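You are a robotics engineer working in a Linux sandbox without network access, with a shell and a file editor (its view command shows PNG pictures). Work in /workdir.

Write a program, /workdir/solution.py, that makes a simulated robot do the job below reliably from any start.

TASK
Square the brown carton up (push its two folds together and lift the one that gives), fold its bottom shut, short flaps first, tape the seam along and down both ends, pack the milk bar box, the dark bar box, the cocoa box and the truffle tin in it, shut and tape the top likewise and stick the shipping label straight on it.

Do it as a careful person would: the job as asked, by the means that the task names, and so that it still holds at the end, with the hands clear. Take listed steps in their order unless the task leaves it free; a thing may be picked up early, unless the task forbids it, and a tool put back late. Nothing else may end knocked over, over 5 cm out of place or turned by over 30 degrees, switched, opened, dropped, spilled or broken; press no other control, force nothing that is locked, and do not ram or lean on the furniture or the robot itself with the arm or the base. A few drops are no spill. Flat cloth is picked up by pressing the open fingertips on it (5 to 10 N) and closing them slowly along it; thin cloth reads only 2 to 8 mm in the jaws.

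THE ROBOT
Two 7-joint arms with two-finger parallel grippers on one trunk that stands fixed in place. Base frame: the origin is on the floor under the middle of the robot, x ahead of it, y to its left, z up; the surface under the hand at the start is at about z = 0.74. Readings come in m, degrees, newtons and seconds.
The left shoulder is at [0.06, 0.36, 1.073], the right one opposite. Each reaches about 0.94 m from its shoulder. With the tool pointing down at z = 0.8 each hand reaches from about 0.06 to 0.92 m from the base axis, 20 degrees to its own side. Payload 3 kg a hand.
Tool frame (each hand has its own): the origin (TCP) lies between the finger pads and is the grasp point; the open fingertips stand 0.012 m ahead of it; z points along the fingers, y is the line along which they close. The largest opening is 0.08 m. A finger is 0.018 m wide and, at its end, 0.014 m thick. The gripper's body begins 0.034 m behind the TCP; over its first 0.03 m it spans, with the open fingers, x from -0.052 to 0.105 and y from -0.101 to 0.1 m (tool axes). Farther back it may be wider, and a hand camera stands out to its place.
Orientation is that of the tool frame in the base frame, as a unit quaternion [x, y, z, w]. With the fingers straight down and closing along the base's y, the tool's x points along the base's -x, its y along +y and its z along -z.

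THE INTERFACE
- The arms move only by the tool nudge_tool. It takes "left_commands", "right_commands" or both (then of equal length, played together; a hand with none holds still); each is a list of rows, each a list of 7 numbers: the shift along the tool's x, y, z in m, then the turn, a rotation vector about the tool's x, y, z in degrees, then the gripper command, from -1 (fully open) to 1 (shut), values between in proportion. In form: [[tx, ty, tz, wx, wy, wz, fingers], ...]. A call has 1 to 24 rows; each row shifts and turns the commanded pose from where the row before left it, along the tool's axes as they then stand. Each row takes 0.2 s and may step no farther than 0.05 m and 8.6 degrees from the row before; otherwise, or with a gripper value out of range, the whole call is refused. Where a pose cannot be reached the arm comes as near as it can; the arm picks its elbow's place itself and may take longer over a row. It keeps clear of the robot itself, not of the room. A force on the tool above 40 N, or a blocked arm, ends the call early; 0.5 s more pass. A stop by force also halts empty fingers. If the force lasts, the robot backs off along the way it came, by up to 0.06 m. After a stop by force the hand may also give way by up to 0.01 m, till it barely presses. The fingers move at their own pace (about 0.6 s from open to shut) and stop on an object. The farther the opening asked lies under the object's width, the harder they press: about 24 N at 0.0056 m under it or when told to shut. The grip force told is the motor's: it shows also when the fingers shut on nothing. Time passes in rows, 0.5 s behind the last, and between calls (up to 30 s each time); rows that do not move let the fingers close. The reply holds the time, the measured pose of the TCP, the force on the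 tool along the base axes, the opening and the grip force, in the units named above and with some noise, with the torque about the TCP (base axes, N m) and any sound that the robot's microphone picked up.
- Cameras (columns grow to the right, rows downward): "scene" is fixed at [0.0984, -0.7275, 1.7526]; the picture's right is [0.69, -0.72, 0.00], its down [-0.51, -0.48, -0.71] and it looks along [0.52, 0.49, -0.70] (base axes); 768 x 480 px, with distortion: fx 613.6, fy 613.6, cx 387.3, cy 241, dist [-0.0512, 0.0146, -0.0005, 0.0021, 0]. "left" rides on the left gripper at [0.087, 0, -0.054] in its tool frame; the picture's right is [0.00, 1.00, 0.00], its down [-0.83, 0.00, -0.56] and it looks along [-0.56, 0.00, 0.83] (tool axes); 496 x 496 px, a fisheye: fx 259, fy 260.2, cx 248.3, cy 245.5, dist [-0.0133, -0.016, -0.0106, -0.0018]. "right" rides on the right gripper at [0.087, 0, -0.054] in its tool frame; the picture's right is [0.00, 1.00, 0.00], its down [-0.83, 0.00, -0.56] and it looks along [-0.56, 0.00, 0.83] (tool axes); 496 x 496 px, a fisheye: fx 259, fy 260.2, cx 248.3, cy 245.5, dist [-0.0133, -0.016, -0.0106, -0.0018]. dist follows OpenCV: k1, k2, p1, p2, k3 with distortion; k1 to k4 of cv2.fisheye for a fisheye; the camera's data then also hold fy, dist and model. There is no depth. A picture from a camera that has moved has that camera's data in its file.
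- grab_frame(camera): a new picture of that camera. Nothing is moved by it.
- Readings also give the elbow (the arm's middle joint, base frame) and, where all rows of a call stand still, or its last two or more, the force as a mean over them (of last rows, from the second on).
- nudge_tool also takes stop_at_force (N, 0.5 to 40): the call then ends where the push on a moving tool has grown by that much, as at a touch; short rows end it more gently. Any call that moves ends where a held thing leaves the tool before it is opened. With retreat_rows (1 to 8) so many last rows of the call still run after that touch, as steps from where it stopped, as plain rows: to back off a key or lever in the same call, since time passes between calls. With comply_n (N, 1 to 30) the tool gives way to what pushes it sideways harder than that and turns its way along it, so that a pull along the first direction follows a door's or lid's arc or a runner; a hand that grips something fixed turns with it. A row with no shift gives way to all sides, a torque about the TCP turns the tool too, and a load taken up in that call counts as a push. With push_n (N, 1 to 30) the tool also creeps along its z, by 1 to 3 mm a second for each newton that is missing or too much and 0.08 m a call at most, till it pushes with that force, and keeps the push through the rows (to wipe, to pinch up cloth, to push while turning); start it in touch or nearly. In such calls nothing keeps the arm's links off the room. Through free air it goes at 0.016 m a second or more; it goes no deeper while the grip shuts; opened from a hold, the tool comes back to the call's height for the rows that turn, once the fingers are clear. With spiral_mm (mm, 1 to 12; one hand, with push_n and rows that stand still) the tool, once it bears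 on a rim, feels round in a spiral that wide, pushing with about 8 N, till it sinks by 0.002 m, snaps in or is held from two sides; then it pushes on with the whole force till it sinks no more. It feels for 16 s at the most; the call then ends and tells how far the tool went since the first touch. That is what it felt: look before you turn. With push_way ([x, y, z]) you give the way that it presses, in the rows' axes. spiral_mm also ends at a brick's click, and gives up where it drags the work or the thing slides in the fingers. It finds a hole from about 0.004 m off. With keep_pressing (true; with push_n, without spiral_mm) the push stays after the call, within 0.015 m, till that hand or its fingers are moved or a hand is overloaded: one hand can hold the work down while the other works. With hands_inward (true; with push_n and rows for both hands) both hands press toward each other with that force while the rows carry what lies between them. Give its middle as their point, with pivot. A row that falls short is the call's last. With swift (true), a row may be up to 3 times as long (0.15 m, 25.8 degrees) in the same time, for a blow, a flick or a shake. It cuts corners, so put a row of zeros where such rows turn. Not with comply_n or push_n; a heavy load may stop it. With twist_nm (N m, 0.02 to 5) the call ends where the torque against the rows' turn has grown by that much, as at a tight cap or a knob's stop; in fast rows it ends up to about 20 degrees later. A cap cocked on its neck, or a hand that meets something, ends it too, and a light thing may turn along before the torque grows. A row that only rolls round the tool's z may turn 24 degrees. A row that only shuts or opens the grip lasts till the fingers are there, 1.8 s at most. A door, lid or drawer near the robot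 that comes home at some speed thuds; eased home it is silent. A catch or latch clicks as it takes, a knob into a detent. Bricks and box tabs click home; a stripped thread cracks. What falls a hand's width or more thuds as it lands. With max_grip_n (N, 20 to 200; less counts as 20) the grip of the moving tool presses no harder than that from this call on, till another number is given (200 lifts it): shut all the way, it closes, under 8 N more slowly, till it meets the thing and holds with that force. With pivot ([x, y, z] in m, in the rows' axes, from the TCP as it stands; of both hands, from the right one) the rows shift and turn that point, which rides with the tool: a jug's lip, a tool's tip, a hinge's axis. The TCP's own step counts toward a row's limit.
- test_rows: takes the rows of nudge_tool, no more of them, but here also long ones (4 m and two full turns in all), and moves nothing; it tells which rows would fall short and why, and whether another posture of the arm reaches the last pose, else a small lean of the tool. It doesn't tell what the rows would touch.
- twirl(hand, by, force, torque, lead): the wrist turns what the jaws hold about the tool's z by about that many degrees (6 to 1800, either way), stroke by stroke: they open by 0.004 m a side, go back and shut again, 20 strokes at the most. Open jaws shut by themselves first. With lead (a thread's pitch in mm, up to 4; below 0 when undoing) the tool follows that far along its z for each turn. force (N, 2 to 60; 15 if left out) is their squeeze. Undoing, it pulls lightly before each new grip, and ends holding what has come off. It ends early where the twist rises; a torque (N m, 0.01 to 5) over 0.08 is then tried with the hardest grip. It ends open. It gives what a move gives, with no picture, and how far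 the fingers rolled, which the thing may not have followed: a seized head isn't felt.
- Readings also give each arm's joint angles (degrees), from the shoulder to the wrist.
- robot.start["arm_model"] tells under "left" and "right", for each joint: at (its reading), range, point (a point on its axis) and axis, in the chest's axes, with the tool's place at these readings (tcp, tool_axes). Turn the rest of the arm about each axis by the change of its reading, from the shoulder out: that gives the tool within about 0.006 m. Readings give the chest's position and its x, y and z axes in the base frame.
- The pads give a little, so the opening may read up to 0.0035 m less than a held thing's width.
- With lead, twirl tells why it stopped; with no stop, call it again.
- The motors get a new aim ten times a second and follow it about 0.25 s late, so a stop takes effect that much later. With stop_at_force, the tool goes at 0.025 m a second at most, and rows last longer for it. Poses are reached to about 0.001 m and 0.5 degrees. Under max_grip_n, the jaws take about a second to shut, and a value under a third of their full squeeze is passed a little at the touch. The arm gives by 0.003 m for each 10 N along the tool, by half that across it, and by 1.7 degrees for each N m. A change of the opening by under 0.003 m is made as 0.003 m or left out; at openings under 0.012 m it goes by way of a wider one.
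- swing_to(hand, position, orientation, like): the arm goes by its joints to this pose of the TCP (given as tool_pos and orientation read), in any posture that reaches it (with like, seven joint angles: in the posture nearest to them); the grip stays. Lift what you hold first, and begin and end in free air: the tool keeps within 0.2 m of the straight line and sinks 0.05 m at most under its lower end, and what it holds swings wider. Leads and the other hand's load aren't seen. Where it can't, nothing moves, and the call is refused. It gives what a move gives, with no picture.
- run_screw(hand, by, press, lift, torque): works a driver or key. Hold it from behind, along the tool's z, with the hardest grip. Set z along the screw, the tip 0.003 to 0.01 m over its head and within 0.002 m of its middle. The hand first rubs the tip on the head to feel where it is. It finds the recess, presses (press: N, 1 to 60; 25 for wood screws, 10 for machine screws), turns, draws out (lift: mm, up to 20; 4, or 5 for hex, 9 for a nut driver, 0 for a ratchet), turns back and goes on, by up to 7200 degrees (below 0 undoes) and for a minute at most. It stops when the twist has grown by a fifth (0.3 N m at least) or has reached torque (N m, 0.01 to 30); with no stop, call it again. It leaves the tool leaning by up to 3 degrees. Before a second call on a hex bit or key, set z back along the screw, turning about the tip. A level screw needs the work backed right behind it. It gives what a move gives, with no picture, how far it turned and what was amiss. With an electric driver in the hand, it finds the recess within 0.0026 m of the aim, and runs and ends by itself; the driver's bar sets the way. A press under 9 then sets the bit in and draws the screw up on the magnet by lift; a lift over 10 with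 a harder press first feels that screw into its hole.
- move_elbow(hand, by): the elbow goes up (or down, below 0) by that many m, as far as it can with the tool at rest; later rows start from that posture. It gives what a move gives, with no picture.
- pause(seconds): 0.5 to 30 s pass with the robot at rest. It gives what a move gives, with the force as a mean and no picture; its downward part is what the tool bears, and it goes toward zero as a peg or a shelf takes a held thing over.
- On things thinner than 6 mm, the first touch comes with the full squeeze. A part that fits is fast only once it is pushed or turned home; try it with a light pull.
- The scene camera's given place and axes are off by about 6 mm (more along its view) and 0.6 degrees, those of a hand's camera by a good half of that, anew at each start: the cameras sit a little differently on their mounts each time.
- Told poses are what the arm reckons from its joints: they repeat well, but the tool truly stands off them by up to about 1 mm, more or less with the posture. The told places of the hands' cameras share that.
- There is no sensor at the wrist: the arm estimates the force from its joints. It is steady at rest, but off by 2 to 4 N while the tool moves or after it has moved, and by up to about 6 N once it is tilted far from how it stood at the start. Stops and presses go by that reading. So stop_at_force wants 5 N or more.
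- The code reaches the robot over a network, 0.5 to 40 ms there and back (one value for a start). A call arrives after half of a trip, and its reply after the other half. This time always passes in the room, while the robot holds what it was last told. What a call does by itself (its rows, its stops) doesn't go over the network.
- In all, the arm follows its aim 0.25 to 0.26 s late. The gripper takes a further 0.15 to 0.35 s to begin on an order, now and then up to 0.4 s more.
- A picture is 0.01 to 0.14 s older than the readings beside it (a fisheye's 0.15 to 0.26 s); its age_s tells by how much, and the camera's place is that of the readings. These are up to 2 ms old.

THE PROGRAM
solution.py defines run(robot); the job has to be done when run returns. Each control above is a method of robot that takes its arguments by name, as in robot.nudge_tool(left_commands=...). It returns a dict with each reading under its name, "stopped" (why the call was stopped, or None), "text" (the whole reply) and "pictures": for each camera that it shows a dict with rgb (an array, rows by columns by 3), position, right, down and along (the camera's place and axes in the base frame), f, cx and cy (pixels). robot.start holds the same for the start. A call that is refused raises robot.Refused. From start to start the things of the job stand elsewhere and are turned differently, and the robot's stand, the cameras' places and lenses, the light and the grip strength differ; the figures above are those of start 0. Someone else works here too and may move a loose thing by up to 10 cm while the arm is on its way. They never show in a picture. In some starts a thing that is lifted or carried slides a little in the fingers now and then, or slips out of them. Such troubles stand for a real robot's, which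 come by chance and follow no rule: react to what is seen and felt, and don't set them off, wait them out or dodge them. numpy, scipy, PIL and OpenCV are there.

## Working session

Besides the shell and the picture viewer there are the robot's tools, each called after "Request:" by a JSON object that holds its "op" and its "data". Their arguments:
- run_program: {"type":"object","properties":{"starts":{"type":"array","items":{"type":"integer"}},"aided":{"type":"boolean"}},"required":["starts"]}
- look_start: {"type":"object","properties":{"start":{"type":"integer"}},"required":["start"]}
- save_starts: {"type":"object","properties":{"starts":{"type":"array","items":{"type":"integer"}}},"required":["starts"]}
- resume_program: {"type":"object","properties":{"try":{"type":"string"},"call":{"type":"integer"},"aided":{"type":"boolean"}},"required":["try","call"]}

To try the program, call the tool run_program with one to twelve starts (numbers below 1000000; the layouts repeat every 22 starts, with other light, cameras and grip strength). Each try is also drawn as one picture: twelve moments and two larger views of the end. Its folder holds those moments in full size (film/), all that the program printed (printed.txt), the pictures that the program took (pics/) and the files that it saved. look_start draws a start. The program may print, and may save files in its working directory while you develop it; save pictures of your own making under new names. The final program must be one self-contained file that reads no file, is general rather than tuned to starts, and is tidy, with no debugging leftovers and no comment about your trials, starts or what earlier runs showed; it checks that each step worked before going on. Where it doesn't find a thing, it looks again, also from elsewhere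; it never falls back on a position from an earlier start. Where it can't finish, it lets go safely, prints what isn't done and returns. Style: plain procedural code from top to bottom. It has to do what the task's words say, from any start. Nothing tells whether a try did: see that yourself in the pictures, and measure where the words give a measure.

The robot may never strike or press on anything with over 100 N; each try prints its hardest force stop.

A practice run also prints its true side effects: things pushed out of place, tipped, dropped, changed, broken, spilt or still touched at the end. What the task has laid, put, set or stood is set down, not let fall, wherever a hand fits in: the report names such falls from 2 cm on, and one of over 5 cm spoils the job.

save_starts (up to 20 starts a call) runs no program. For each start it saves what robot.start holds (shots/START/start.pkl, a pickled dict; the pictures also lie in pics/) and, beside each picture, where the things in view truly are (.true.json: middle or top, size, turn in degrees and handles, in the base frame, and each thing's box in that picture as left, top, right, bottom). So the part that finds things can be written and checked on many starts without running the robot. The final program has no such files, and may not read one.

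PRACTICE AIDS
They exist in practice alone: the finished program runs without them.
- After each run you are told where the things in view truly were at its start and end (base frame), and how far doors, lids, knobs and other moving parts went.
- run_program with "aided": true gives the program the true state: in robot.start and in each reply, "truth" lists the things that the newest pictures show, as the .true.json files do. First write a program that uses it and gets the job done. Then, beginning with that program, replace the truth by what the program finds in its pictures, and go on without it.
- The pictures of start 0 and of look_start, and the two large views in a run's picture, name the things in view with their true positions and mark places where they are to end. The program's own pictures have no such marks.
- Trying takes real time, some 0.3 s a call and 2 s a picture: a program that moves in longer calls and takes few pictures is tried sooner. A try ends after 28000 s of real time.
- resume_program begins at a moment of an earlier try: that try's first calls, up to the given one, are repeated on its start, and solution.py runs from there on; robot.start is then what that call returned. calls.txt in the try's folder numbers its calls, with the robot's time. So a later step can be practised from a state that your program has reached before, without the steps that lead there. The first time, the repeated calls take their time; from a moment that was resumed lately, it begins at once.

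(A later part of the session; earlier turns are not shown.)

```bash
cd /workdir; cat src/core.py
```

```text
"""Erect a flat carton, tape its bottom, pack four goods, tape its top and label it."""
import math
import re

import cv2
import numpy as np
from scipy.ndimage import map_coordinates
from scipy.optimize import least_squares
from scipy.spatial.transform import Rotation

X, Y, Z = np.eye(3)
HANDS = ('left', 'right')
TABLE = 0.74
S = {}  # what is known of the robot and of the things on the table


class Trouble(Exception):
    """A step did not go as planned."""


# ---------------------------------------------------------------- poses: (place, axes)

def vec(*a):
    return np.array(a, float)


def unit(v):
    return v / np.linalg.norm(v, axis=-1, keepdims=True)


def sin(deg):
    return math.sin(math.radians(deg))


def cos(deg):
    return math.cos(math.radians(deg))


def rot(axis, deg):
    K = np.array([[0, -axis[2], axis[1]], [axis[2], 0, -axis[0]], [-axis[1], axis[0], 0]])
    return np.eye(3) + sin(deg) * K + (1 - cos(deg)) * K @ K


def turn_between(A, B):
    """Rotation vector in degrees, in A's axes, that turns A into B."""
    return np.degrees(Rotation.from_matrix(A.T @ B).as_rotvec())


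def axes(z, y):
    z = unit(z)
    y = unit(y - z * (y @ z))
    return np.column_stack([np.cross(y, z), y, z])


def on(frame, pose):
    return frame[0] + frame[1] @ pose[0], frame[1] @ pose[1]


def shifted(pose, by):
    return pose[0] + by, pose[1]


def backed(pose, by):
    return shifted(pose, -by * pose[1][:, 2])


def at_height(pose, z):
    return vec(pose[0][0], pose[0][1], z), pose[1]


def upright(place, z=TABLE):
    """The frame of a thing at place = (x, y, yaw)."""
    return vec(place[0], place[1], z), rot(Z, place[2])


def blend(a, b, k):
    turn = Rotation.from_rotvec(np.radians(turn_between(a[1], b[1])) * k).as_matrix()
    return a[0] + (b[0] - a[0]) * k, a[1] @ turn


def span(a, b, step):
    return np.linspace(a, b, math.ceil(abs(b - a) / step) + 1)


# ---------------------------------------------------------------- the arms' kinematics

def forward(hand, q):
    """The tool's pose, and the joints' points and axes, at the joint angles q."""
    model = S['model'][hand]
    R, t, points, lines = np.eye(3), S['chest'], [], []
    for angle, point, axis in zip(q - model['at'], model['point'], unit(model['axis'])):
        points.append(R @ point + t)
        lines.append(R @ axis)
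        turn = rot(axis, angle)
        t, R = t + R @ (point - turn @ point), R @ turn
    return (R @ model['tcp'] + t, R @ model['tool_axes'].T), np.array(points), np.array(lines)


def solve(hand, pose, seed, spare=1.0):
    """Joint angles near the seed that reach the pose with room to spare, or None."""
    low, high = S['model'][hand]['range'].T + spare * np.array([(5, 5, 5, 26, 5, 5, 28), (-5, -5, -5, -6, -5, -5, -22)])
    q = np.clip(seed, low, high)
    for _ in range(40):
        (p, R), points, lines = forward(hand, q)
        miss = np.r_[pose[0] - p, 0.3 * Rotation.from_matrix(pose[1] @ R.T).as_rotvec()]
        if np.linalg.norm(miss) < 5e-4:
            return q
        J = np.vstack([np.cross(lines, p - points).T, 0.3 * lines.T])
        for _ in range(2):
            dq = np.degrees(J.T @ np.linalg.solve(J @ J.T + 2e-4 * np.eye(6), miss))
            J = J * ~((dq < 0) & (q <= low) | (dq > 0) & (q >= high))
        q = np.clip(q + dq * min(1, 20 / (np.abs(dq).max() + 1e-9)), low, high)
    return None


def natural(hand, pose):
    """A first guess at the joint angles for a hand that points roughly down."""
    mirror = 1 if hand == 'left' else -1
    reach = pose[0] - S['chest'] - S['model'][hand]['point'][0]
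    bearing = mirror * math.degrees(math.atan2(reach[1], reach[0]))
    roll = mirror * math.degrees(math.atan2(-pose[1][1, 0], -pose[1][0, 0])) - bearing
    return vec(-bearing, 30, 0, 100, 0, 55, (roll + 225) % 360 - 225)


def posture(hand, pose, spare=1.0):
    return solve(hand, pose, natural(hand, pose), spare)


# ---------------------------------------------------------------- moving

def call(name, **arguments):
    """Use one of the robot's controls and note what it tells."""
    try:
        reply = getattr(S['robot'], name)(**arguments)
    except S['robot'].Refused as refusal:
        raise Trouble('%s was refused: %s' % (name, refusal))
    note(reply)
    return reply


def note(reply):
    S['heard'] += ' '.join(re.findall(r'heard:.*', reply['text']))
    if 'left_tool_pos' in reply:
        S['reply'] = reply
        for hand in HANDS:
            S['at'][hand] = vec(*reply[hand + '_tool_pos']), Rotation.from_quat(reply[hand + '_orientation']).as_matrix()
    log_reply(reply)  # DEV


def reading(hand, name):
    return np.array(S['reply']['%s_%s' % (hand, name)])


def go(left=None, right=None, step=0.045, turn=8.0, touch=None):
    """Lead the hands through their lists of poses, in step with each other.

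    With touch (N) the move ends at such a contact; the result tells whether it ran to its end."""
    ways = {hand: [S['aim'][hand]] + list(way) for hand, way in zip(HANDS, (left, right)) if way}
    stations = []
    for leg in zip(*[zip(way, way[1:]) for way in ways.values()]):
        count = max(max(np.linalg.norm(b[0] - a[0]) / step, np.linalg.norm(turn_between(a[1], b[1])) / turn) for a, b in leg)
        count = max(1, math.ceil(count - 1e-6))
        stations += [{hand: blend(a, b, (i + 1) / count) for hand, (a, b) in zip(ways, leg)} for i in range(count)]
    while stations:
        rows = {}
        for hand in ways:
            poses = [S['aim'][hand]] + [station[hand] for station in stations[:24]]
            jaws = float(np.clip(1 - S['jaws'][hand] / 0.04, -1, 1))
            rows[hand + '_commands'] = [[*map(float, a[1].T @ (b[0] - a[0])), *map(float, turn_between(a[1], b[1])), jaws]
                                        for a, b in zip(poses, poses[1:])]
        reply = call('nudge_tool', **rows, **({'stop_at_force': touch} if touch else {}))
        short = re.search(r'out of reach.*?row (\d+)', reply['text'])
        if not reply['stopped'] and not short:
            S['aim'].update(stations[:24][-1])
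            stations = stations[24:]
            continue
        S['aim'].update({hand: S['at'][hand] for hand in ways})
        if reply['stopped']:
            if touch and not short:
                return False
            raise Trouble('a move was stopped: %s' % reply['stopped'])
        row = int(short.group(1))
        if max(np.linalg.norm(stations[row - 1][hand][0] - S['at'][hand][0]) for hand in ways) > 0.012:
            raise Trouble('a pose is out of reach')
        rest = {hand: [station[hand] for station in stations[row:]] for hand in ways}
        return go(**rest, step=step, turn=turn, touch=touch) if stations[row:] else True
    return True


def go_one(hand, *way, **options):
    return go(**{hand: way}, **options)


def go_both(*pairs, **options):
    return go([pair[0] for pair in pairs], [pair[1] for pair in pairs], **options)


def set_jaws(**openings):
    """Open or shut the named hands' jaws where they stand."""
    S['jaws'].update(openings)
    go(**{hand: [S['aim'][hand]] * 4 for hand in openings})


def settle(hand):
    """In free air: make up for what the hand stands off the pose that it was led to."""
    pose, S['aim'][hand] = S['aim'][hand], S['at'][hand]
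    if np.linalg.norm(pose[0] - S['at'][hand][0]) > 0.001 or np.linalg.norm(turn_between(pose[1], S['at'][hand][1])) > 0.4:
        go_one(hand, pose)


def travel(hand, pose, like=None):
    """Go straight through free air to a pose, turning the way round that the wrist allows."""
    goal = posture(hand, pose, 0.4) if like is None else solve(hand, pose, vec(*like), 0.4)
    if goal is None:
        raise Trouble('the %s arm cannot reach a pose' % hand)
    q, p = reading(hand, 'joint angles'), S['aim'][hand][0]
    shares = np.linspace(0, 1, 2 + int(np.abs(goal - q).max() / 20))[1:-1]
    go_one(hand, *[(p + (pose[0] - p) * k, forward(hand, q + (goal - q) * k)[0][1]) for k in shares], pose)
    if np.abs(goal - reading(hand, 'joint angles')).max() > (25 if like else 50):
        log('swing', hand, pose[0], reading(hand, 'joint angles').astype(int), goal.astype(int))  # DEV
        reply = call('swing_to', hand=hand, position=pose[0].tolist(), like=goal.tolist(),
                     orientation=Rotation.from_matrix(pose[1]).as_quat().tolist())
        if reply['stopped']:
            S['aim'][hand] = S['at'][hand]
            raise Trouble('a swing was stopped: %s' % reply['stopped'])
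    S['aim'][hand] = S['at'][hand]


def camera_pose(target, bearing, tilt, distance):
    """The tool's pose that has its camera look at the target along a bearing, tilted up from straight down."""
    level = rot(Z, bearing)
    along = level @ vec(sin(tilt), 0, -cos(tilt))
    R = axes(along, level @ Y) @ axes(vec(-0.56, 0, 0.83), Y).T
    return target - along * distance - R @ vec(0.087, 0, -0.054), R
```

```bash
cd /workdir; cat src/vision.py
```

```text
# ---------------------------------------------------------------- pictures

# A colour's hue and its spread in degrees, its least saturation, and a mix of red, green and blue that shows its edges.
TINTS = {'board': (60, 28, 0.2, (1, 0, -1)), 'orange': (55, 22, 0.55, (1, 0, -1)), 'green': (116, 25, 0.45, (0, 1, -1)),
         'blue': (-95, 35, 0.25, (-0.5, -0.5, 1)), 'red': (0, 24, 0.45, (1, -0.5, -0.5))}


def grid(*ranges):
    return np.stack(np.meshgrid(*ranges, indexing='ij'), -1).reshape(-1, len(ranges))


def placed(frame, points):
    return points @ frame[1].T + frame[0]


def brick(low, high):
    return grid(*zip(low, high))


def drum(x, y, radius, low, high):
    return np.array([(x + radius * cos(a), y + radius * sin(a), z) for a in range(0, 360, 18) for z in (low, high)])


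def eye(view):
    """The camera's true pose: the told one, corrected for how it sits on its mount."""
    return on(view['pose'], S['mounts'][view['hand']])


def project(view, points):
    p, R = eye(view)
    d = (points - p) @ R
    radius = np.hypot(d[..., 0], d[..., 1]) + 1e-9
    angle = np.minimum(np.arctan2(radius, d[..., 2]), 1.3)
    scale = angle * np.polyval([*view['dist'][::-1], 1], angle ** 2) / radius
    return d[..., :2] * scale[..., None] * view['focus'] + view['centre']


def sample(image, pixels):
    return map_coordinates(image, [pixels[..., 1], pixels[..., 0]], order=1)


def rim(view, solid):
    """The corners, in order, that make up a convex solid's outline."""
    p = eye(view)[0]
    along = unit(solid.mean(0) - p)
    d = (solid - p) @ axes(along, np.cross(along, vec(0.3, 0.5, 0.81)))
    return cv2.convexHull((1000 * d[:, :2] / np.maximum(d[:, 2:], 0.005)).astype(np.float32), returnPoints=False)[:, 0]


def paint(view, solids):
    image = np.zeros(view['rgb'].shape[:2], np.uint8)
    for solid in solids:
        loop = solid[rim(view, solid)]
        loop = loop[:, None] + (np.roll(loop, -1, 0) - loop)[:, None] * np.linspace(0, 0.8, 5)[:, None]
        cv2.fillPoly(image, [np.round(project(view, loop.reshape(-1, 3)) * 16).astype(np.int32)], 1, shift=4)
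    return image.astype(np.float32)


def make_view(hand, shot, tool, opening):
    """A picture with its colours set against the table's grey and the hand's own parts masked."""
    rgb = shot['rgb'].astype(np.float32)
    view = {'hand': hand, 'rgb': rgb, 'focus': vec(shot['f'], shot['fy']), 'centre': vec(shot['cx'], shot['cy']), 'dist': shot['dist'],
            'pose': (vec(*shot['position']), np.column_stack([shot['right'], shot['down'], shot['along']])), 'tool': tool, 'tints': {}}
    own = [brick((-0.02, -0.101, -0.06), (0.02, 0.101, -0.033))]
    for side in (1, -1):
        inner = side * (opening / 2 - 0.001)
        own += [np.vstack([brick((-0.01, inner, -0.008), (0.01, inner + side * 0.016, 0.013)),
                           brick((-0.011, inner + side * 0.008, -0.034), (0.011, inner + side * 0.028, -0.02))])]
    rows, columns = np.indices(rgb.shape[:2])
    lit = np.hypot(columns - shot['cx'], rows - shot['cy']) < 1.03 * shot['f']
    hidden = cv2.dilate(paint(view, [placed(tool, solid) for solid in own]), np.ones((5, 5)))
    view['free'] = (lit & (hidden == 0) & (np.cumsum(hidden, 0) < 60)).astype(np.float32)
    pixels = project(view, grid(span(0.6, 0.95, 0.01), span(-0.8, 0.25, 0.01), [TABLE]))
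    table = np.column_stack([sample(rgb[..., i], pixels) for i in range(3)])[sample(view['free'], pixels) > 0.9] + 1
    chroma = -np.diff(np.log(table))
    centre = np.zeros(2)
    for limit in (0.3, 0.12, 0.06):
        near = np.linalg.norm(chroma - centre, axis=1)
        near = near <= max(limit, np.quantile(near, 0.1))
        centre = np.median(chroma[near], 0)
    view['rgb'] = rgb / (np.median(table[near, 1]) * np.exp(vec(centre[0], 0, -centre[1]))).astype(np.float32)
    return view


def picture(hand):
    call('pause', seconds=0.5)
    shot = call('grab_frame', camera=hand)['pictures'][hand]
    keep_shot(hand, shot)  # DEV
    return make_view(hand, shot, S['at'][hand], float(reading(hand, 'finger_gap')))


def tinted(view, tint):
    """Where a view has this colour, and a signal whose steepest fall marks the colour's edge."""
    if tint not in view['tints']:
        rgb = cv2.GaussianBlur(view['rgb'], (0, 0), 0.8)
        if tint == 'white':
            signal = cv2.morphologyEx(rgb.min(2), cv2.MORPH_CLOSE, np.ones((7, 7)))
            mask = signal > 1.3
        else:
            hue, spread, least, mix = TINTS[tint]
            a, b = np.moveaxis(-np.diff(np.log(rgb + 0.05)), 2, 0)
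            mask = (np.hypot(a, b) > least) & (a * cos(hue) + b * sin(hue) > np.hypot(a, b) * cos(spread))
            signal = rgb @ np.float32(mix)
        view['tints'][tint] = mask * view['free'], signal
    return view['tints'][tint]


# ---------------------------------------------------------------- fitting shapes to pictures

def match_edges(view, tint, solids, reach):
    """Points on the solids' common outline, each with its normal and the colour's edge that lies on it, if any."""
    ends, shares, first = [], [], 0
    corners = np.vstack(solids)
    pixels = project(view, corners)
    zoom = max(1, 0.35 / np.linalg.norm(corners.mean(0) - view['pose'][0]))
    for solid in solids:
        loop = first + rim(view, solid)
        for i, j in zip(loop, np.roll(loop, -1)):
            count = int(np.linalg.norm(pixels[i] - pixels[j]) / (4 * zoom) + 0.6)
            ends += [(i, j)] * count
            shares += [(k + 0.5) / count for k in range(count)]
        first += len(solid)
    mix = np.zeros((len(ends), len(corners)))
    ends, shares = np.array(ends, int).reshape(-1, 2), np.array(shares)
    mix[np.arange(len(ends))[:, None], ends] = np.column_stack([1 - shares, shares])
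    at = project(view, mix @ corners)
    along = unit(project(view, mix @ corners + 0.01 * (corners[ends[:, 1]] - corners[ends[:, 0]])) - at + 1e-9)
    normal = zoom * np.column_stack([along[:, 1], -along[:, 0]])
    shown = (sample(paint(view, solids), at + 2.5 * normal) < 0.3) & (
        sample(view['free'], at[:, None] + vec(-3, 3)[:, None] * normal[:, None]).min(1) > 0.9)
    mix, at, normal = mix[shown], at[shown], normal[shown]
    steps = np.arange(-reach - 4, reach + 4.1, 0.5)
    mask, signal = (sample(image, at[:, None] + steps[:, None] * normal[:, None]) for image in tinted(view, tint))
    fall = np.maximum(signal[:, :-4] - signal[:, 4:], 0)
    merit = fall[:, 6:-6] * (mask[:, 4:-12] + mask[:, 7:-9] > 0.8) * (mask[:, 16:] < 0.5) / (1 + (steps[8:-8] / reach) ** 2)
    window = merit.argmax(1)[:, None] + 6 + np.arange(-3, 4)
    weights = np.take_along_axis(fall, window, 1) ** 2 + 1e-9
    offset = (weights * steps[window + 2]).sum(1) / weights.sum(1)
    found = merit.max(1, initial=0) > 0.025
    return mix[found], normal[found] / zoom ** 2, (at + offset[:, None] * normal)[found], len(at)


def edge_misses(views, solids, matches):
    """How many pixels the outline lies off its edges, but for what a blurred lens adds all round."""
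    corners = np.vstack(solids)
    misses = np.concatenate([((project(view, mix @ corners) - target) * normal).sum(1)
                             for view, (mix, normal, target, _) in zip(views, matches)])
    return misses - 0.7 * np.clip(misses, -2, 2).sum() / max(len(misses), 1)


def fit(views, tint, shape, start, slack, reaches=(10, 5, 3)):
    """Adjust a shape's parameters until its outline lies on the colour's edges; also returns the share that does."""
    x = start
    for reach in reaches:
        matches = [match_edges(view, tint, shape(x), reach) for view in views]
        x = least_squares(lambda x: np.r_[edge_misses(views, shape(x), matches), (x - start) / slack], x, x_scale=slack,
                          f_scale=reach / 4, loss='soft_l1' if reach > 3 else 'cauchy', xtol=1e-5, ftol=1e-4).x
    return x, (np.abs(edge_misses(views, shape(x), matches)) < 1.5).sum() / max(12, sum(match[3] for match in matches))


def share(views, tint, points):
    """The share of the points, in their last axis, that show the colour."""
    seen = coloured = 0
    for view in views:
        pixels = project(view, points)
        seen = seen + sample(view['free'], pixels).sum(-1)
        coloured = coloured + sample(tinted(view, tint)[0], pixels).sum(-1)
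    return coloured / np.maximum(seen, 0.3 * points.shape[-2])


def search(views, tint, solids, places):
    """Of the places (x, y, yaw), those where the solids best fill, and do not exceed, a patch of the colour."""
    def scores(points, places):
        turn = np.exp(1j * np.radians(places[:, 2:])) * (points[:, 0] + 1j * points[:, 1])
        world = np.stack([turn.real + places[:, :1], turn.imag + places[:, 1:2], np.broadcast_to(points[:, 2], turn.shape)], -1)
        return share(views, tint, world)

    dice, corners = np.random.default_rng(0), np.vstack(solids)
    inner = np.array([dice.dirichlet(np.full(len(solid), 1.5 / len(solid))) @ solid for solid in solids * 60][:60])
    ways = np.array([vec(cos(a), sin(a), 0) for a in range(0, 3600, 137)])
    loop = corners[cv2.convexHull(np.float32(1000 * corners[:, :2]), returnPoints=False)[:, 0]]
    loop = np.vstack([loop + (np.roll(loop, 1, 0) - loop) * k for k in (0, 0.25, 0.5, 0.75)])
    outward = unit((loop - corners.mean(0)) * vec(1, 1, 0))
    outer = (loop + 0.022 * outward)[(ways @ outward.T).argmax(1)]
    for count in (8, 60):
        places = places[np.argsort(0.6 * scores(outer[:count], places) - scores(inner[:count], places))[:1500]]
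    ranked, best = places, []
    while len(ranked) and len(best) < 4:
        best.append(ranked[0])
        ranked = ranked[(np.abs(ranked - ranked[0]) > (0.025, 0.025, 25)).any(1)]
    return best


def locate(views, tint, shape, guess, places, rest=(), slack=()):
    """Fit a shape at its guessed place, else wherever its colour shows among the places; None if it is not seen.

    The shape's parameters are its place and then the rest, each of which may be off by about its slack."""
    slack = np.r_[0.02, 0.02, 12, slack]
    best = (None, 0) if guess is None else fit(views, tint, shape, np.r_[guess, rest], slack)
    if best[1] < 0.75:
        for place in search(views, tint, shape(np.r_[0, 0, 0, rest]), places):
            best = max(best, fit(views, tint, shape, np.r_[place, rest], slack, (10, 8, 5, 3)), key=lambda result: result[1])
            if best[1] > 0.75:
                break
    S['support'] = best[1]  # DEV
    return best[0] if best[1] > 0.45 else None


# ---------------------------------------------------------------- what the things look like

SIDES = (-X, X, Y, -Y)


def flap_solid(side, a, angle, end=1):
    """A flap of the carton, opened to the angle a, on the wall at that side and on its upper (1) or lower (-1) end."""
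    cross = vec(cos(a), sin(a), 0)
    if side[0]:
        out = side[0] * vec(sin(a), -cos(a), 0)
        root, half = side * 0.11 + 0.0018 * out + end * 0.047 * Z, 0.0735 * cross
    else:
        out = side
        root, half = side[1] * 0.075 * cross + 0.0018 * out + end * 0.051 * Z, 0.109 * X
    along, normal = end * cos(angle) * Z - sin(angle) * out, cos(angle) * out + end * sin(angle) * Z
    return root + brick((-1, 0, -0.0018), (1, 0.075, 0.0018)) @ np.array([half, along, normal])


def carton_solids(frame, a, upper, lower):
    """The walls as one solid, and the flaps at both ends."""
    cross, out = vec(cos(a), sin(a), 0), vec(sin(a), -cos(a), 0)
    walls = [u * 0.11 * X + v * 0.075 * cross + w * Z + 0.0036 * skin
             for u, v, w in grid((1, -1), (1, -1), (0.0515, -0.0515)) for skin in (v * Y, u * out)]
    flaps = [flap_solid(side, a, angle, end) for end, angles in ((1, upper), (-1, lower)) for side, angle in zip(SIDES, angles)]
    return [placed(frame, solid) for solid in [np.array(walls)] + flaps]


def flat_shape(x):
    """The top face of the flat carton: a short wall and a long one, with their flaps."""
    short = np.array([(u, v, np.interp(-v, [-0.11, 0.04], [0.0072, 0.0124])) for u, v in grid((-0.122, 0.122), (0.11, -0.04))])
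    return [placed(upright(x), solid) for solid in (short, brick((-0.126, -0.26, 0.0124), (0.126, -0.04, 0.0125)))]


def lying_shape(x):
    return carton_solids(lying_frame(x[:3], x[3]), x[3], np.zeros(4), np.zeros(4))


def good_shape(name):
    half = half_size(name)
    solid = drum(0, 0, half[0], 0.008, half[2] - 0.001) if 'tin' in name else brick(-half, half)
    return lambda x: [placed(upright(x, TABLE + half[2]), solid)]


def gun_shape(x):
    """Its red parts: the handle and the roll's hub."""
    handle = np.vstack([brick((-0.153, -0.024, -0.014), (-0.025, -0.008, 0.014)), brick((-0.15, -0.027, -0.014), (-0.028, -0.005, 0.014)),
                        brick((-0.15, -0.024, -0.017), (-0.028, -0.008, 0.017))])
    return [placed(upright(x, TABLE + 0.029), solid) for solid in (handle, drum(0.038, 0.01, 0.0345, 0.024, 0.026))]


def label_shape(height):
    return lambda x: [placed(upright(x, height), brick((-0.057, -0.038, 0), (0.057, 0.038, 0.0002)))]


def box_shape(floored):
    return lambda x: carton_solids(upright(x, TABLE + centre_height(floored)), x[3], x[4:], np.full(4, 90 * floored))


# ---------------------------------------------------------------- finding the things

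def find_pads(views):
    """The middles of the two black finger pads, which stay dark whatever lies behind them in the views."""
    brightest = cv2.GaussianBlur(np.max([view['rgb'].mean(2) for view in views], 0), (0, 0), 1)
    _, _, sizes, middles = cv2.connectedComponentsWithStats((brightest < 0.75).astype(np.uint8))
    middles = middles[(sizes[:, 4] > 1000) & (sizes[:, 4] < 2100)]
    pads = placed(views[0]['tool'], np.array([(0, 0.0442, 0.003), (0, -0.0442, 0.003)]))
    return [(pad, middle) for pad in pads for middle in middles if np.linalg.norm(project(views[0], pad) - middle) < 30]


def calibrate(views, things):
    """Find how a camera sits on its mount, from its finger pads and from things (tint, shape, place) seen in its views."""
    def misses(x):
        S['mounts'][views[0]['hand']] = x[:3], Rotation.from_rotvec(x[3:6]).as_matrix()
        errors = [0.5 * (x - start) / slack] + [0.5 * (project(views[0], pad) - middle) for pad, middle in pads] * 50
        for (_, shape, _), place, matched in zip(things, x[6:].reshape(-1, 3), matches):
            errors.append(edge_misses(views, shape(place), matched))
        return np.concatenate(errors)

    pads, things = find_pads(views), [thing for thing in things if thing[2] is not None]
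    x = start = np.concatenate([np.zeros(6)] + [place for _, _, place in things])
    slack = np.r_[0.0025, 0.0025, 0.003, 0.006, 0.006, 0.006, np.tile((0.02, 0.02, 12), len(things))]
    for reach in (5, 3):
        matches = [[match_edges(view, tint, shape(place), reach) for view in views]
                   for (tint, shape, _), place in zip(things, x[6:].reshape(-1, 3))]
        x = least_squares(misses, x, x_scale=slack, loss='soft_l1', f_scale=0.7, ftol=1e-4).x
        misses(x)
    log('mount', views[0]['hand'], (x[:6] * [1e3, 1e3, 1e3, 57.3, 57.3, 57.3]).round(1), len(pads), len(things))  # DEV


def find_edges(views):
    """The table's near edge (x) and its left one (y): where other greys than its own begin."""
    def edge(steps, points):
        other = seen = 0
        for view in views:
            pixels = project(view, points)
            rgb, free = np.stack([sample(view['rgb'][..., i], pixels) for i in range(3)]), sample(view['free'], pixels)
            other = other + (free * (np.abs(rgb.mean(0) - 1.05) > 0.35) * (np.ptp(rgb, axis=0) < 0.25)).sum(1)
            seen = seen + free.sum(1)
        return steps[np.cumprod(other < 0.65 * seen)[1:].sum()]

    xs, ys = span(0.66, 0.45, 0.004), span(0.15, 0.55, 0.004)
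    return (edge(xs, grid(xs, span(-0.1, 0.25, 0.01), [TABLE]).reshape(len(xs), -1, 3)),
            edge(ys, grid(span(0.6, 0.98, 0.01), ys, [TABLE]).reshape(-1, len(ys), 3).swapaxes(0, 1)))


def places_in(xs, ys, yaws):
    return grid(span(*xs, 0.015), span(*ys, 0.015), yaws)


def find_flat(views, guess=None):
    return locate(views, 'board', flat_shape, guess, places_in((0.55, 0.92), (-0.42, 0.1), range(-60, 61, 8)))


def find_lying(views, place, a):
    x = locate(views, 'board', lying_shape, place, places_in((0.55, 0.85), (-0.38, -0.05), place[2] + span(-40, 40, 8)), a, 6)
    return None if x is None else (x[:3], x[3])


def likely_flaps(views, shape, x):
    """The flaps' angles that best explain the carton's colour in the views."""
    x, angles = x.copy(), span(-90, 90, 8)
    for i in range(4, 8):
        scores = -4 * np.abs(angles - x[i])
        trials = [shape(np.r_[x[:i], angle, x[i + 1:]]) for angle in angles]
        for view in views:
            gain = (2 * tinted(view, 'board')[0] - view['free']) * (1 - paint(view, trials[0][:i - 3] + trials[0][i - 2:]))
            scores = scores + [(gain * paint(view, [solids[i - 3]])).sum() for solids in trials]
        if abs(angles[scores.argmax()] - x[i]) > 10:
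            x[i] = angles[scores.argmax()]
    return x[4:]


def find_box(views, box):
    """The standing carton's place, skew and flaps, from what they are expected to be."""
    shape, slack = box_shape(box['floored']), vec(3, 6, 6, 6, 6)
    places = places_in((0.52, 0.88), (-0.4, 0.02), box['place'][2] + span(-60, 60, 10))
    x = np.r_[box['place'], box['a'], box['flaps']]
    for _ in range(2):
        found = locate(views, 'board', shape, x[:3], places, x[3:], slack)
        x = x if found is None else found
        flaps = likely_flaps(views, shape, x)
        if (flaps == x[4:]).all():
            break
        x[4:] = flaps
    return None if found is None else dict(box, place=x[:3], a=x[3], flaps=x[4:])


def find_good(views, name, guess=None):
    yaws = [0] if 'tin' in name else range(0, 180, 15)
    return locate(views, GOOD_TINTS[name], good_shape(name), guess, places_in((0.52, 1.0), (-0.25, 0.48), yaws))


def find_gun(views, guess=None):
    return locate(views, 'red', gun_shape, guess, places_in((0.58, 0.98), (-0.85, -0.3), range(-72, 73, 6)))


def find_label(views, guess=None):
    return locate(views, 'white', label_shape(TABLE + 0.075), guess, places_in((0.74, 1.0), (-0.15, 0.35), range(-60, 61, 10)))


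def find_grasp(view, name, grasp):
    """The grasp on a held good as it is now, after any sliding and turning between the pads; None if it is not seen."""
    def slid(x):
        return on(grasp, (vec(x[0], 0, x[1]), rot(Y, x[2])))

    def shape(x):
        p, R = slid(x)
        return [placed(view['tool'], (good_shape(name)(np.zeros(3))[0] - TABLE * Z - p) @ R)]

    x, support = fit([view], GOOD_TINTS[name], shape, np.zeros(3), vec(0.01, 0.005, 8), (10, 8, 5, 3))
    log('held', name[:5], (x * [1e3, 1e3, 1]).round(1), 'q%.2f' % support)  # DEV
    return slid(x) if support > 0.4 else None
```

```bash
cd /workdir; sed -n 1,440p src/job.py
```

```text
# ---------------------------------------------------------------- the carton
# Its frame lies amid the walls: x along the long walls away from the robot, y to the left, z toward
# the flaps that are worked on. A flap's angle is 0 when it goes on straight from its wall, 90 when shut.

FLAT_PLACE = vec(0.655, -0.215, 0)
LYING_PLACE = vec(0.68, -0.22, 30)
STANDING_PLACE = vec(0.67, -0.215, -45)
SHUT_PLACE = vec(0.685, -0.2, -18)
TURNED_PLACE = vec(0.65, -0.19, -5)
PACK_PLACE = vec(0.64, -0.163, -35)
CLEAR_HEIGHT = 0.1


def centre_height(floored):
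    return 0.0522 if floored else 0.126


def box_frame(place=None, raised=0.0):
    box = S['box']
    return upright(box['place'] if place is None else place, TABLE + centre_height(box['floored']) + raised)


def lying_frame(place, a):
    R = rot(Z, place[2]) @ np.column_stack([-Y, Z, -X])
    return vec(place[0], place[1], TABLE) + R @ vec(0.075 * cos(a), 0.0036 + 0.075 * sin(a), 0), R


def hinge(side):
    """The middle of the hinge of the flap on the wall whose outward normal is side."""
    return side * 0.112 + Z * 0.047 if side[0] else side * 0.0767 + Z * 0.051


def rise(*hands):
    """Take the hands straight up, above the carton."""
    top = TABLE + S['ceiling'] + 0.03
    go(**{hand: [at_height(S['aim'][hand], max(top, S['aim'][hand][0][2]))] for hand in hands})


def stand_by(hand):
    """Take a hand out of the other's way."""
    rise(hand)
    travel(hand, (vec(0.5, 0.4 if hand == 'left' else -0.5, 1.08), axes(-Z, Y)))


def watch(what, target, find):
    """Both hands withdraw and look at the target from their own sides; if find sees nothing, from elsewhere."""
    rise(*HANDS)
    S['jaws'].update(left=0.08, right=0.08)
    apart = [max(0, 0.2 - side * (S['aim'][hand][0][1] - target[1])) * side * Y for hand, side in zip(HANDS, (1, -1))]
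    go_both([shifted(S['aim'][hand], by) for hand, by in zip(HANDS, apart)])
    for bearing, tilt in ((45, 42), (70, 40), (40, 52)):
        for hand, side in zip(HANDS, (1, -1)):
            travel(hand, camera_pose(target, -side * bearing, tilt, 0.45))
        found = find([picture(hand) for hand in HANDS])
        if found is not None:
            return found
    raise Trouble('%s is not to be seen' % what)


def peer(hand, what, spots, find):
    """One hand looks down on one spot of the table after another, until find sees the thing."""
    rise(hand)
    for spot in spots:
        travel(hand, camera_pose(vec(*spot, TABLE), 0, 22, 0.4))
        found = find([picture(hand)])
        if found is not None:
            return found
    raise Trouble('%s is not to be seen' % what)


def near(seen, place, distance, degrees):
    return seen is not None and np.linalg.norm(seen[:2] - place[:2]) < distance and abs(seen[2] - place[2]) < degrees


def look_at_box(**expected):
    S['box'].update(expected)
    S['box'] = watch('the standing carton', box_frame()[0], lambda views: find_box(views, S['box']))


def approach(pair, opening):
    """Both hands go above their poses."""
    top = TABLE + S['ceiling'] + 0.04
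    S['jaws'].update(left=opening, right=opening)
    for hand, pose in reversed(list(zip(HANDS, pair))):
        travel(hand, at_height(pose, max(top, pose[0][2])))


# ---------------------------------------------------------------- squaring the carton up

def look_at_flat():
    S['flat'] = watch('the flat carton', vec(0.7, -0.27, TABLE + 0.05), lambda views: find_flat(views, S['flat']))


def place_flat():
    """Slide the flat carton, under the right hand's fingertips, to where both hands reach its folds."""
    def press(place, height):
        return on(upright(place), (vec(0, -0.075, 0.012 + height), axes(-Z, -X)))

    for _ in range(5):
        look_at_flat()
        flat = S['flat']
        if near(flat, FLAT_PLACE, 0.014, 7):
            return flat
        stand_by('left')
        travel('right', press(flat, 0.12))
        go_one('right', press(flat, 0.025))
        go_one('right', press(flat, 0.0), touch=6)
        height = S['at']['right'][0][2] - TABLE - 0.012 - 0.003
        go_one('right', press(flat, height), press(FLAT_PLACE, height), step=0.01, turn=2)
        log('drag', dev('right'), '%.4f' % height)  # DEV
        S['flat'] = FLAT_PLACE
    raise Trouble('the flat carton could not be slid into place')


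def fold_poses(place, a, rock=0.0, apart=0.0, below=0.012, raised=0.0):
    """Fingers against the two folds of the lying carton, opened to the angle a and rocked on its corner."""
    board = 0.0036
    corner = vec(-0.11, board * max(cos(rock), cos(a - rock) if rock > 17 else 0))
    left = corner + 0.22 * vec(cos(rock), sin(rock))
    right = corner + 0.15 * vec(-cos(a - rock), sin(a - rock))
    out = board * max(sin(a - rock), sin(rock)) + apart + 0.009
    frame = upright(place, TABLE + raised)
    return [on(frame, (vec(0, left[0] + out, left[1] - board + 0.013), axes(-Z, X))),
            on(frame, (vec(0, right[0] - out, max(0.001, right[1] - below) + 0.012), axes(-Z, -X)))]


def open_flat(flat, squeeze):
    """Push the two folds together, lift the one that gives and open the carton past square."""
    def popping(a):
        left, right = fold_poses(flat, a, apart=-np.interp(a, [8, 26], [squeeze, 0.002]), below=0.007)
        return shifted(left, -0.0007 * Z), right

    def low(apart):
        left, right = fold_poses(flat, 0, apart=apart)
        return shifted(left, -0.0007 * Z), shifted(right, 0.001 * Z)

    above = fold_poses(flat, 0, apart=0.012, raised=0.1)
    approach(above, 0.08)
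    go_both(fold_poses(flat, 0, apart=0.012, raised=0.01))
    go_both(low(0.012), low(0), step=0.003)
    go_both(popping(2), step=0.002)
    go_both(*[popping(a) for a in span(2, 26, 1.1)])
    S['ceiling'] = 0.27
    go_both(*[fold_poses(flat, a, max(0, a - 47), -0.001) for a in span(26, 96, 3)])
    go_both(*[fold_poses(flat + (LYING_PLACE - flat) * k, 96, 49, -0.001, raised=0.003) for k in span(0, 1, 0.1)])
    go_both(*[fold_poses(LYING_PLACE, a, max(0, a - 49), -0.001) for a in span(96, 45, 3)])
    go_both(fold_poses(LYING_PLACE, 40, apart=0.015))
    S['ceiling'] = 0.14


def flap_pinch(side, a, along, lean=0, bend=0):
    """Jaws on the rim of the left (side 1) or right (-1) long flap, bent outward by bend."""
    B = rot(X, -side * bend)
    root = vec(side * 0.075 * cos(a) + along, side * 0.075 * sin(a), 0.051)
    return root + B @ vec(0, side * 0.0018, 0.063), B @ rot(Y, lean) @ axes(-Z, Y)


def check_pinch(*hands):
    for hand in hands:
        if not 0.0012 < reading(hand, 'finger_gap') < 0.007:
            raise Trouble('the %s jaws missed the flap' % hand)


def stand_up(place, a):
    """Take the lying carton by its upper bottom flap and stand it on its top flaps."""
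    start, end = lying_frame(place, a), upright(STANDING_PLACE, TABLE + 0.126)
    pinch = flap_pinch(1, a, -0.075 * cos(a))
    entry = on(start, (pinch[0], rot(X, -12) @ pinch[1]))
    stand_by('left')
    S['jaws']['right'] = 0.05
    travel('right', shifted(backed(entry, 0.07), 0.2 * Z), like=(-37, 27, 18, 151, 129, 82, -93))
    go_one('right', backed(entry, 0.06), entry, step=0.02)
    set_jaws(right=0)
    check_pinch('right')
    S['ceiling'] = 0.26
    way = []
    for k in span(0, 1, 0.067)[1:]:
        R = rot(Z, (STANDING_PLACE[2] + 90 - place[2]) * k) @ rot(start[1][:, 0], -90 * k) @ start[1]
        height = 0.127 * sin(90 * k) + (0.075 * sin(a) + 0.004) * cos(90 * k) + 0.012
        way.append(on(at_height((start[0] + (end[0] - start[0]) * k, R), TABLE + height), pinch))
    go_one('right', *way)
    check_pinch('right')
    go_one('right', on(end, pinch), step=0.003)
    set_jaws(right=0.03)
    S['box'] = {'place': STANDING_PLACE, 'a': a + 9, 'floored': False, 'flaps': vec(0, 0, 0, 0)}


def long_pinches(frame, a, bends=(0, 0)):
    return [on(frame, flap_pinch(side, a, -side * 0.075, -side * 22, bend)) for side, bend in zip((1, -1), bends)]


def pinch_long_flaps():
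    pair = long_pinches(box_frame(), S['box']['a'], -S['box']['flaps'][2:])
    approach([backed(pose, 0.05) for pose in pair], 0.04)
    go_both([backed(pose, 0.05) for pose in pair])
    go_both(pair, step=0.02)
    set_jaws(left=0, right=0)
    check_pinch(*HANDS)


def slide_by_flaps(place, a, bends=(0, 0), raised=0.0):
    start = S['box']['place']
    go_both(*[long_pinches(box_frame(start + (place - start) * k, raised), a, bends) for k in span(0, 1, 0.1)],
            long_pinches(box_frame(place), a, bends))
    S['box']['place'] = place


def splay_long_flaps(bends):
    """Bend the pinched flaps outward, so that they stay out of the way, and let go of them."""
    frame, a = box_frame(), S['box']['a']
    start, rest = -S['box']['flaps'][2:], 0.556 * (bends - 10)
    go_both(*[long_pinches(frame, a, start + (bends - start) * k) for k in span(0, 1, 0.08)])
    go_both(*[long_pinches(frame, a, bends + (rest - bends) * k) for k in span(0, 1, 0.2)])
    S['box']['flaps'][2:] = -rest
    release_flaps()


def release_flaps():
    set_jaws(left=0.04, right=0.04)
    go_both([backed(S['aim'][hand], 0.05) for hand in HANDS])


def set_square():
    """Fold the walls past square, so that they spring back to it, and bring the carton to where it is shut."""
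    pinch_long_flaps()
    frame = box_frame(raised=0.004)
    go_both(*[long_pinches(frame, a) for a in span(S['box']['a'], 135, 3)])
    call('pause', seconds=5)
    go_both(*[long_pinches(frame, a) for a in span(135, 89, 4)])
    S['box']['a'] = 89
    slide_by_flaps(SHUT_PLACE, 89, raised=0.004)
    check_pinch(*HANDS)
    splay_long_flaps(vec(62, 62))


# ---------------------------------------------------------------- folding the flaps

def flap_push(side, angle, lean, radius, out=0.0, face=1):
    """Fingers, leaning outward, against a flap's outer (1) or inner (-1) face, or its rim where that comes first."""
    along, normal = cos(angle) * Z - sin(angle) * side, face * (cos(angle) * side + sin(angle) * Z)
    z, x = -cos(lean) * Z - sin(lean) * side, cos(lean) * side - sin(lean) * Z
    if face * (angle + lean) < 0:
        tip = hinge(side) + 0.075 * along + 0.0018 * normal + face * 0.009 * x + (0.075 - radius) * z
    else:
        tip = hinge(side) + radius * along + normal * (0.0018 + 0.009 * abs(x @ normal))
    return on(box_frame(), (tip - 0.012 * z + face * out * side, axes(z, np.cross(z, x))))


def fold_short_flaps():
    """Both hands crease the short flaps well past shut, so that they stay low."""
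    def pair(angle, out=0.0):
        radius = np.interp(angle, [30, 130], [0.06, 0.044])
        return [flap_push(-X, angle, np.interp(angle, [-20, 20], [10, 22]), radius, out), flap_push(X, angle, 0, radius, out)]

    start = min(S['box']['flaps'][:2].min(), -5)
    approach(pair(start, 0.012), 0.05)
    go_both(pair(start, 0.012), step=0.02)
    go_both(*[pair(angle) for angle in span(start, 135, 5)])
    go_both(*[pair(angle) for angle in span(135, 55, 10)])
    look_at_box(flaps=np.r_[65, 65, S['box']['flaps'][2:]])


def fold_long_flaps():
    """The right hand holds the short flaps down while the left folds its long flap; then the right folds its own."""
    def push(side, angle, out=0.0):
        pose = flap_push(side, angle, np.interp(angle, [-10, 70], [10, 30]), np.interp(angle, [45, 120], [0.058, 0.03]), out)
        return shifted(pose, -0.025 * box_frame()[1][:, 0])

    def hold(height):
        return on(box_frame(), (vec(0, -0.05, height + 0.012), axes(-Z, -X)))

    left, right = np.minimum(S['box']['flaps'][2:], -10)
    approach([push(Y, left, 0.015), hold(0.14)], 0.06)
    S['jaws']['right'] = 0.08
    go_both([push(Y, left, 0.015), hold(0.09)], step=0.02)
    go_one('right', hold(0.044), step=0.01)
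    go_one('left', *[push(Y, angle) for angle in span(left, 90, 5)], shifted(push(Y, 90), -0.002 * Z))
    above = at_height(push(-Y, right, 0.025), hold(0.14)[0][2])
    go_one('right', hold(0.14), above, push(-Y, right, 0.025), step=0.03)
    go_one('right', *[push(-Y, angle) for angle in span(right, 90, 5)])
    call('pause', seconds=2)
    go_both(*[(push(Y, angle), push(-Y, angle)) for angle in span(90, 30, 10)], (push(Y, 30, 0.04), push(-Y, 30, 0.04)))
    look_at_box(flaps=vec(75, 75, 48, 48))


# ---------------------------------------------------------------- taping
# The gun's frame: x toward its nose, y toward the roll's side, z along the roller's axle.

GUN_GRASP = vec(-0.037, -0.016, 0.002), axes(vec(sin(16), 0, -cos(16)), Y)
GUN_POSTURE = (-10, 32, 9, 93, 85, 61, 46)
CORNER = 0.012 * math.pi / 2
SEAM = 0.2272
END_STRETCHES = np.array([(0.006, 0.015), (0.026, 0.036), (0.044, 0.049)])


def gun_grasp(place):
    return on(upright(place, TABLE + 0.029), GUN_GRASP)


def look_at_gun():
    S['gun'] = peer('right', 'the tape gun', [(0.75, -0.6), (0.75, -0.45), (0.75, -0.75)], lambda views: find_gun(views, S['gun']))


def take_gun():
    S['jaws']['right'] = 0.06
    for _ in range(4):
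        grasp = gun_grasp(S['gun'])
        travel('right', at_height(backed(grasp, 0.12), max(S['aim']['right'][0][2], TABLE + 0.15)))
        go_one('right', backed(grasp, 0.12), backed(grasp, 0.05))
        seen = find_gun([picture('right')], S['gun'])
        if near(seen, S['gun'], 0.008, 4):
            grasp = gun_grasp(seen)
            if go_one('right', backed(grasp, 0.04), grasp, touch=10):
                set_jaws(right=0)
                log('gun grip', dev('right'))  # DEV
                if 0.017 < reading('right', 'finger_gap') < 0.026:
                    go_one('right', shifted(grasp, 0.03 * Z), step=0.01)
                    go_one('right', shifted(grasp, 0.15 * Z), step=0.02)
                    return
                set_jaws(right=0.06)
        go_one('right', backed(S['aim']['right'], 0.06))
        look_at_gun()
    raise Trouble('the tape gun could not be taken')


def lay_gun(place):
    grasp = gun_grasp(place)
    travel('right', shifted(grasp, 0.25 * Z))
    go_one('right', shifted(grasp, 0.025 * Z), step=0.03)
    go_one('right', shifted(grasp, -0.001 * Z), step=0.004)
    set_jaws(right=0.06)
    go_one('right', backed(grasp, 0.1))
    S['gun'] = place


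def roller_pose(run, slope, press):
    """The hand's pose with the roller pressed on the seam, run from the far top edge, the nose down by slope."""
    radius = 0.012 - press
    far, near = np.clip(run / CORNER, 0, 1) * 90, np.clip((run - CORNER - SEAM) / CORNER, 0, 1) * 90
    along = np.clip(run - CORNER, 0, SEAM)
    down = max(-run, run - 2 * CORNER - SEAM, 0)
    roller = vec(SEAM / 2 - along + radius * cos(far + near), 0, 0.0528 - down + radius * sin(far + near))
    R = rot(Y, slope) @ rot(X, 90)
    return on(on(box_frame(), (roller - R @ vec(0.1415, -0.0505, 0), R)), GUN_GRASP)


def roll_on(start, end, slope, press, most, more):
    """Roll over a stretch, and again with more press until the tape is heard to run; returns that press."""
    go_one('right', roller_pose(start, slope, press), roller_pose(end, slope, press), step=0.004)
    while 'rip' not in S['heard']:
        press += more
        if press > most:
            raise Trouble('the tape does not stick')
        go_one('right', roller_pose(start, slope, press), roller_pose(end, slope, press), step=0.003)
    S.setdefault('rolls', []).append('%.0f%s' % (press * 1000, '*' * (S['heard'].count('rip') - 1) + 'S' * ('snap' in S['heard'])))  # DEV
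    S['heard'] = ''
    return press


def tape_seam():
    """The left hand holds the flaps shut while the right runs the gun up the far wall, along the seam and down."""
    frame = box_frame()

    def end_hold(height):
        return on(frame, (vec(-0.08, 0, height) + rot(Y, -25) @ vec(0, 0, 0.0158), rot(Y, -25) @ axes(-Z, Y)))

    def side_hold(height, out=0.05):
        R = rot(X, -35) @ axes(-Z, X)
        return on(frame, (vec(-0.03, out, height + 0.005) - 0.012 * R[:, 2], R))

    take_gun()
    ready = roller_pose(-0.049, 78, -0.025)
    aside = shifted(ready, frame[1] @ vec(-0.03, -0.2, 0.04))
    go_one('right', at_height(S['aim']['right'], TABLE + 0.27))
    travel('right', aside, like=GUN_POSTURE)
    S['jaws']['left'] = 0.06
    travel('left', end_hold(0.15))
    go_one('left', end_hold(0.11))
    go_one('left', end_hold(0.052), step=0.008)
    S['jaws']['left'] = 0.03
    go_one('left', end_hold(0.052), end_hold(0.047), step=0.001)
    log('hold', dev('left'))  # DEV
    go_one('right', shifted(ready, frame[1] @ vec(0, -0.1, 0)), ready, step=0.03)
    settle('right')
    S['heard'] = ''
    picture('right'); log('gun off', (TRUTH['red tape gun']['centre'] - on(S['at']['right'], (-GUN_GRASP[1].T @ GUN_GRASP[0], np.eye(3)))[0]) * 1e3)  # DEV
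    press = 0.006
    for start, end in reversed(END_STRETCHES):
        press = roll_on(-end, -start, 78, press, 0.03, 0.003)
    go_one('right', *[roller_pose(run, 78, -0.001) for run in span(-0.004, CORNER + 0.002, 0.003)], step=0.004)
    press = 0.001
    marks = CORNER + np.linspace(0, SEAM, 13)
    for i, (start, end) in enumerate(zip(marks, marks[1:])):
        press = roll_on(start + 0.005, end - 0.005, 70, press, 0.012, 0.0015)
        if i == 3:
            go_one('left', end_hold(0.075), step=0.01)
            S['jaws']['left'] = 0.06
            go_one('left', shifted(end_hold(0.08), 0.1 * frame[1][:, 1]), side_hold(0.08, 0.09), side_hold(0.06))
            go_one('left', side_hold(0.043), step=0.004)
            log('side hold', dev('left'))  # DEV
    edge = CORNER + SEAM
    go_one('right', *[roller_pose(edge - 0.004, slope, -0.002) for slope in span(70, 6, 4)])
    go_one('right', *[roller_pose(run, 6, -0.002) for run in span(edge, edge + CORNER + 0.003, 0.003)])
    press = 0.002
    for start, end in edge + CORNER + END_STRETCHES:
        press = roll_on(start, end, 6, press, 0.02, 0.002)
    picture('left'); picture('right')  # DEV
    S['heard'] = ''
    end -= 0.004
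    go_one('right', *[roller_pose(end, slope, 0.003) for slope in span(6, 30, 4)])
    for slope in span(34, 58, 4):
        go_one('right', roller_pose(end, slope, 0.003), turn=4)
        if 'snap' in S['heard']:
            break
    log('cut', slope, S['heard'], ' '.join(S.pop('rolls')))  # DEV
    away = roller_pose(end, slope, -0.02)
    go_one('right', away, shifted(away, 0.08 * Z), step=0.02)
    go_one('left', side_hold(0.07), step=0.01)
    stand_by('left')
    go_one('right', shifted(roller_pose(edge, 70, -0.06), frame[1] @ vec(0.05, -0.2, 0)))
    lay_gun(S['gun_home'] if S['box']['floored'] else S['gun'])
    look_at_box(flaps=vec(90, 90, 90, 90))


# ---------------------------------------------------------------- turning the carton over

def turn_over():
    """Clamp the long walls between both hands' fingertips and roll the carton onto its taped bottom."""
    start = S['box']['place']

    def clamp(angle, press=0.004, lift=0.02, tilt=None):
        place = start + (TURNED_PLACE - start) * angle / 180
        height = 0.1136 * sin(angle) + max(0.126 * cos(angle), -0.053 * cos(angle)) + lift
        frame = on(upright(place, TABLE + height), (np.zeros(3), rot(Y, angle)))
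        tilt = np.interp(angle, [20, 160], [10, -10]) if tilt is None else tilt
        pair = []
        for side in (1, -1):
            z, x = -side * cos(tilt) * Y - sin(tilt) * Z, side * sin(tilt) * Y - cos(tilt) * Z
```

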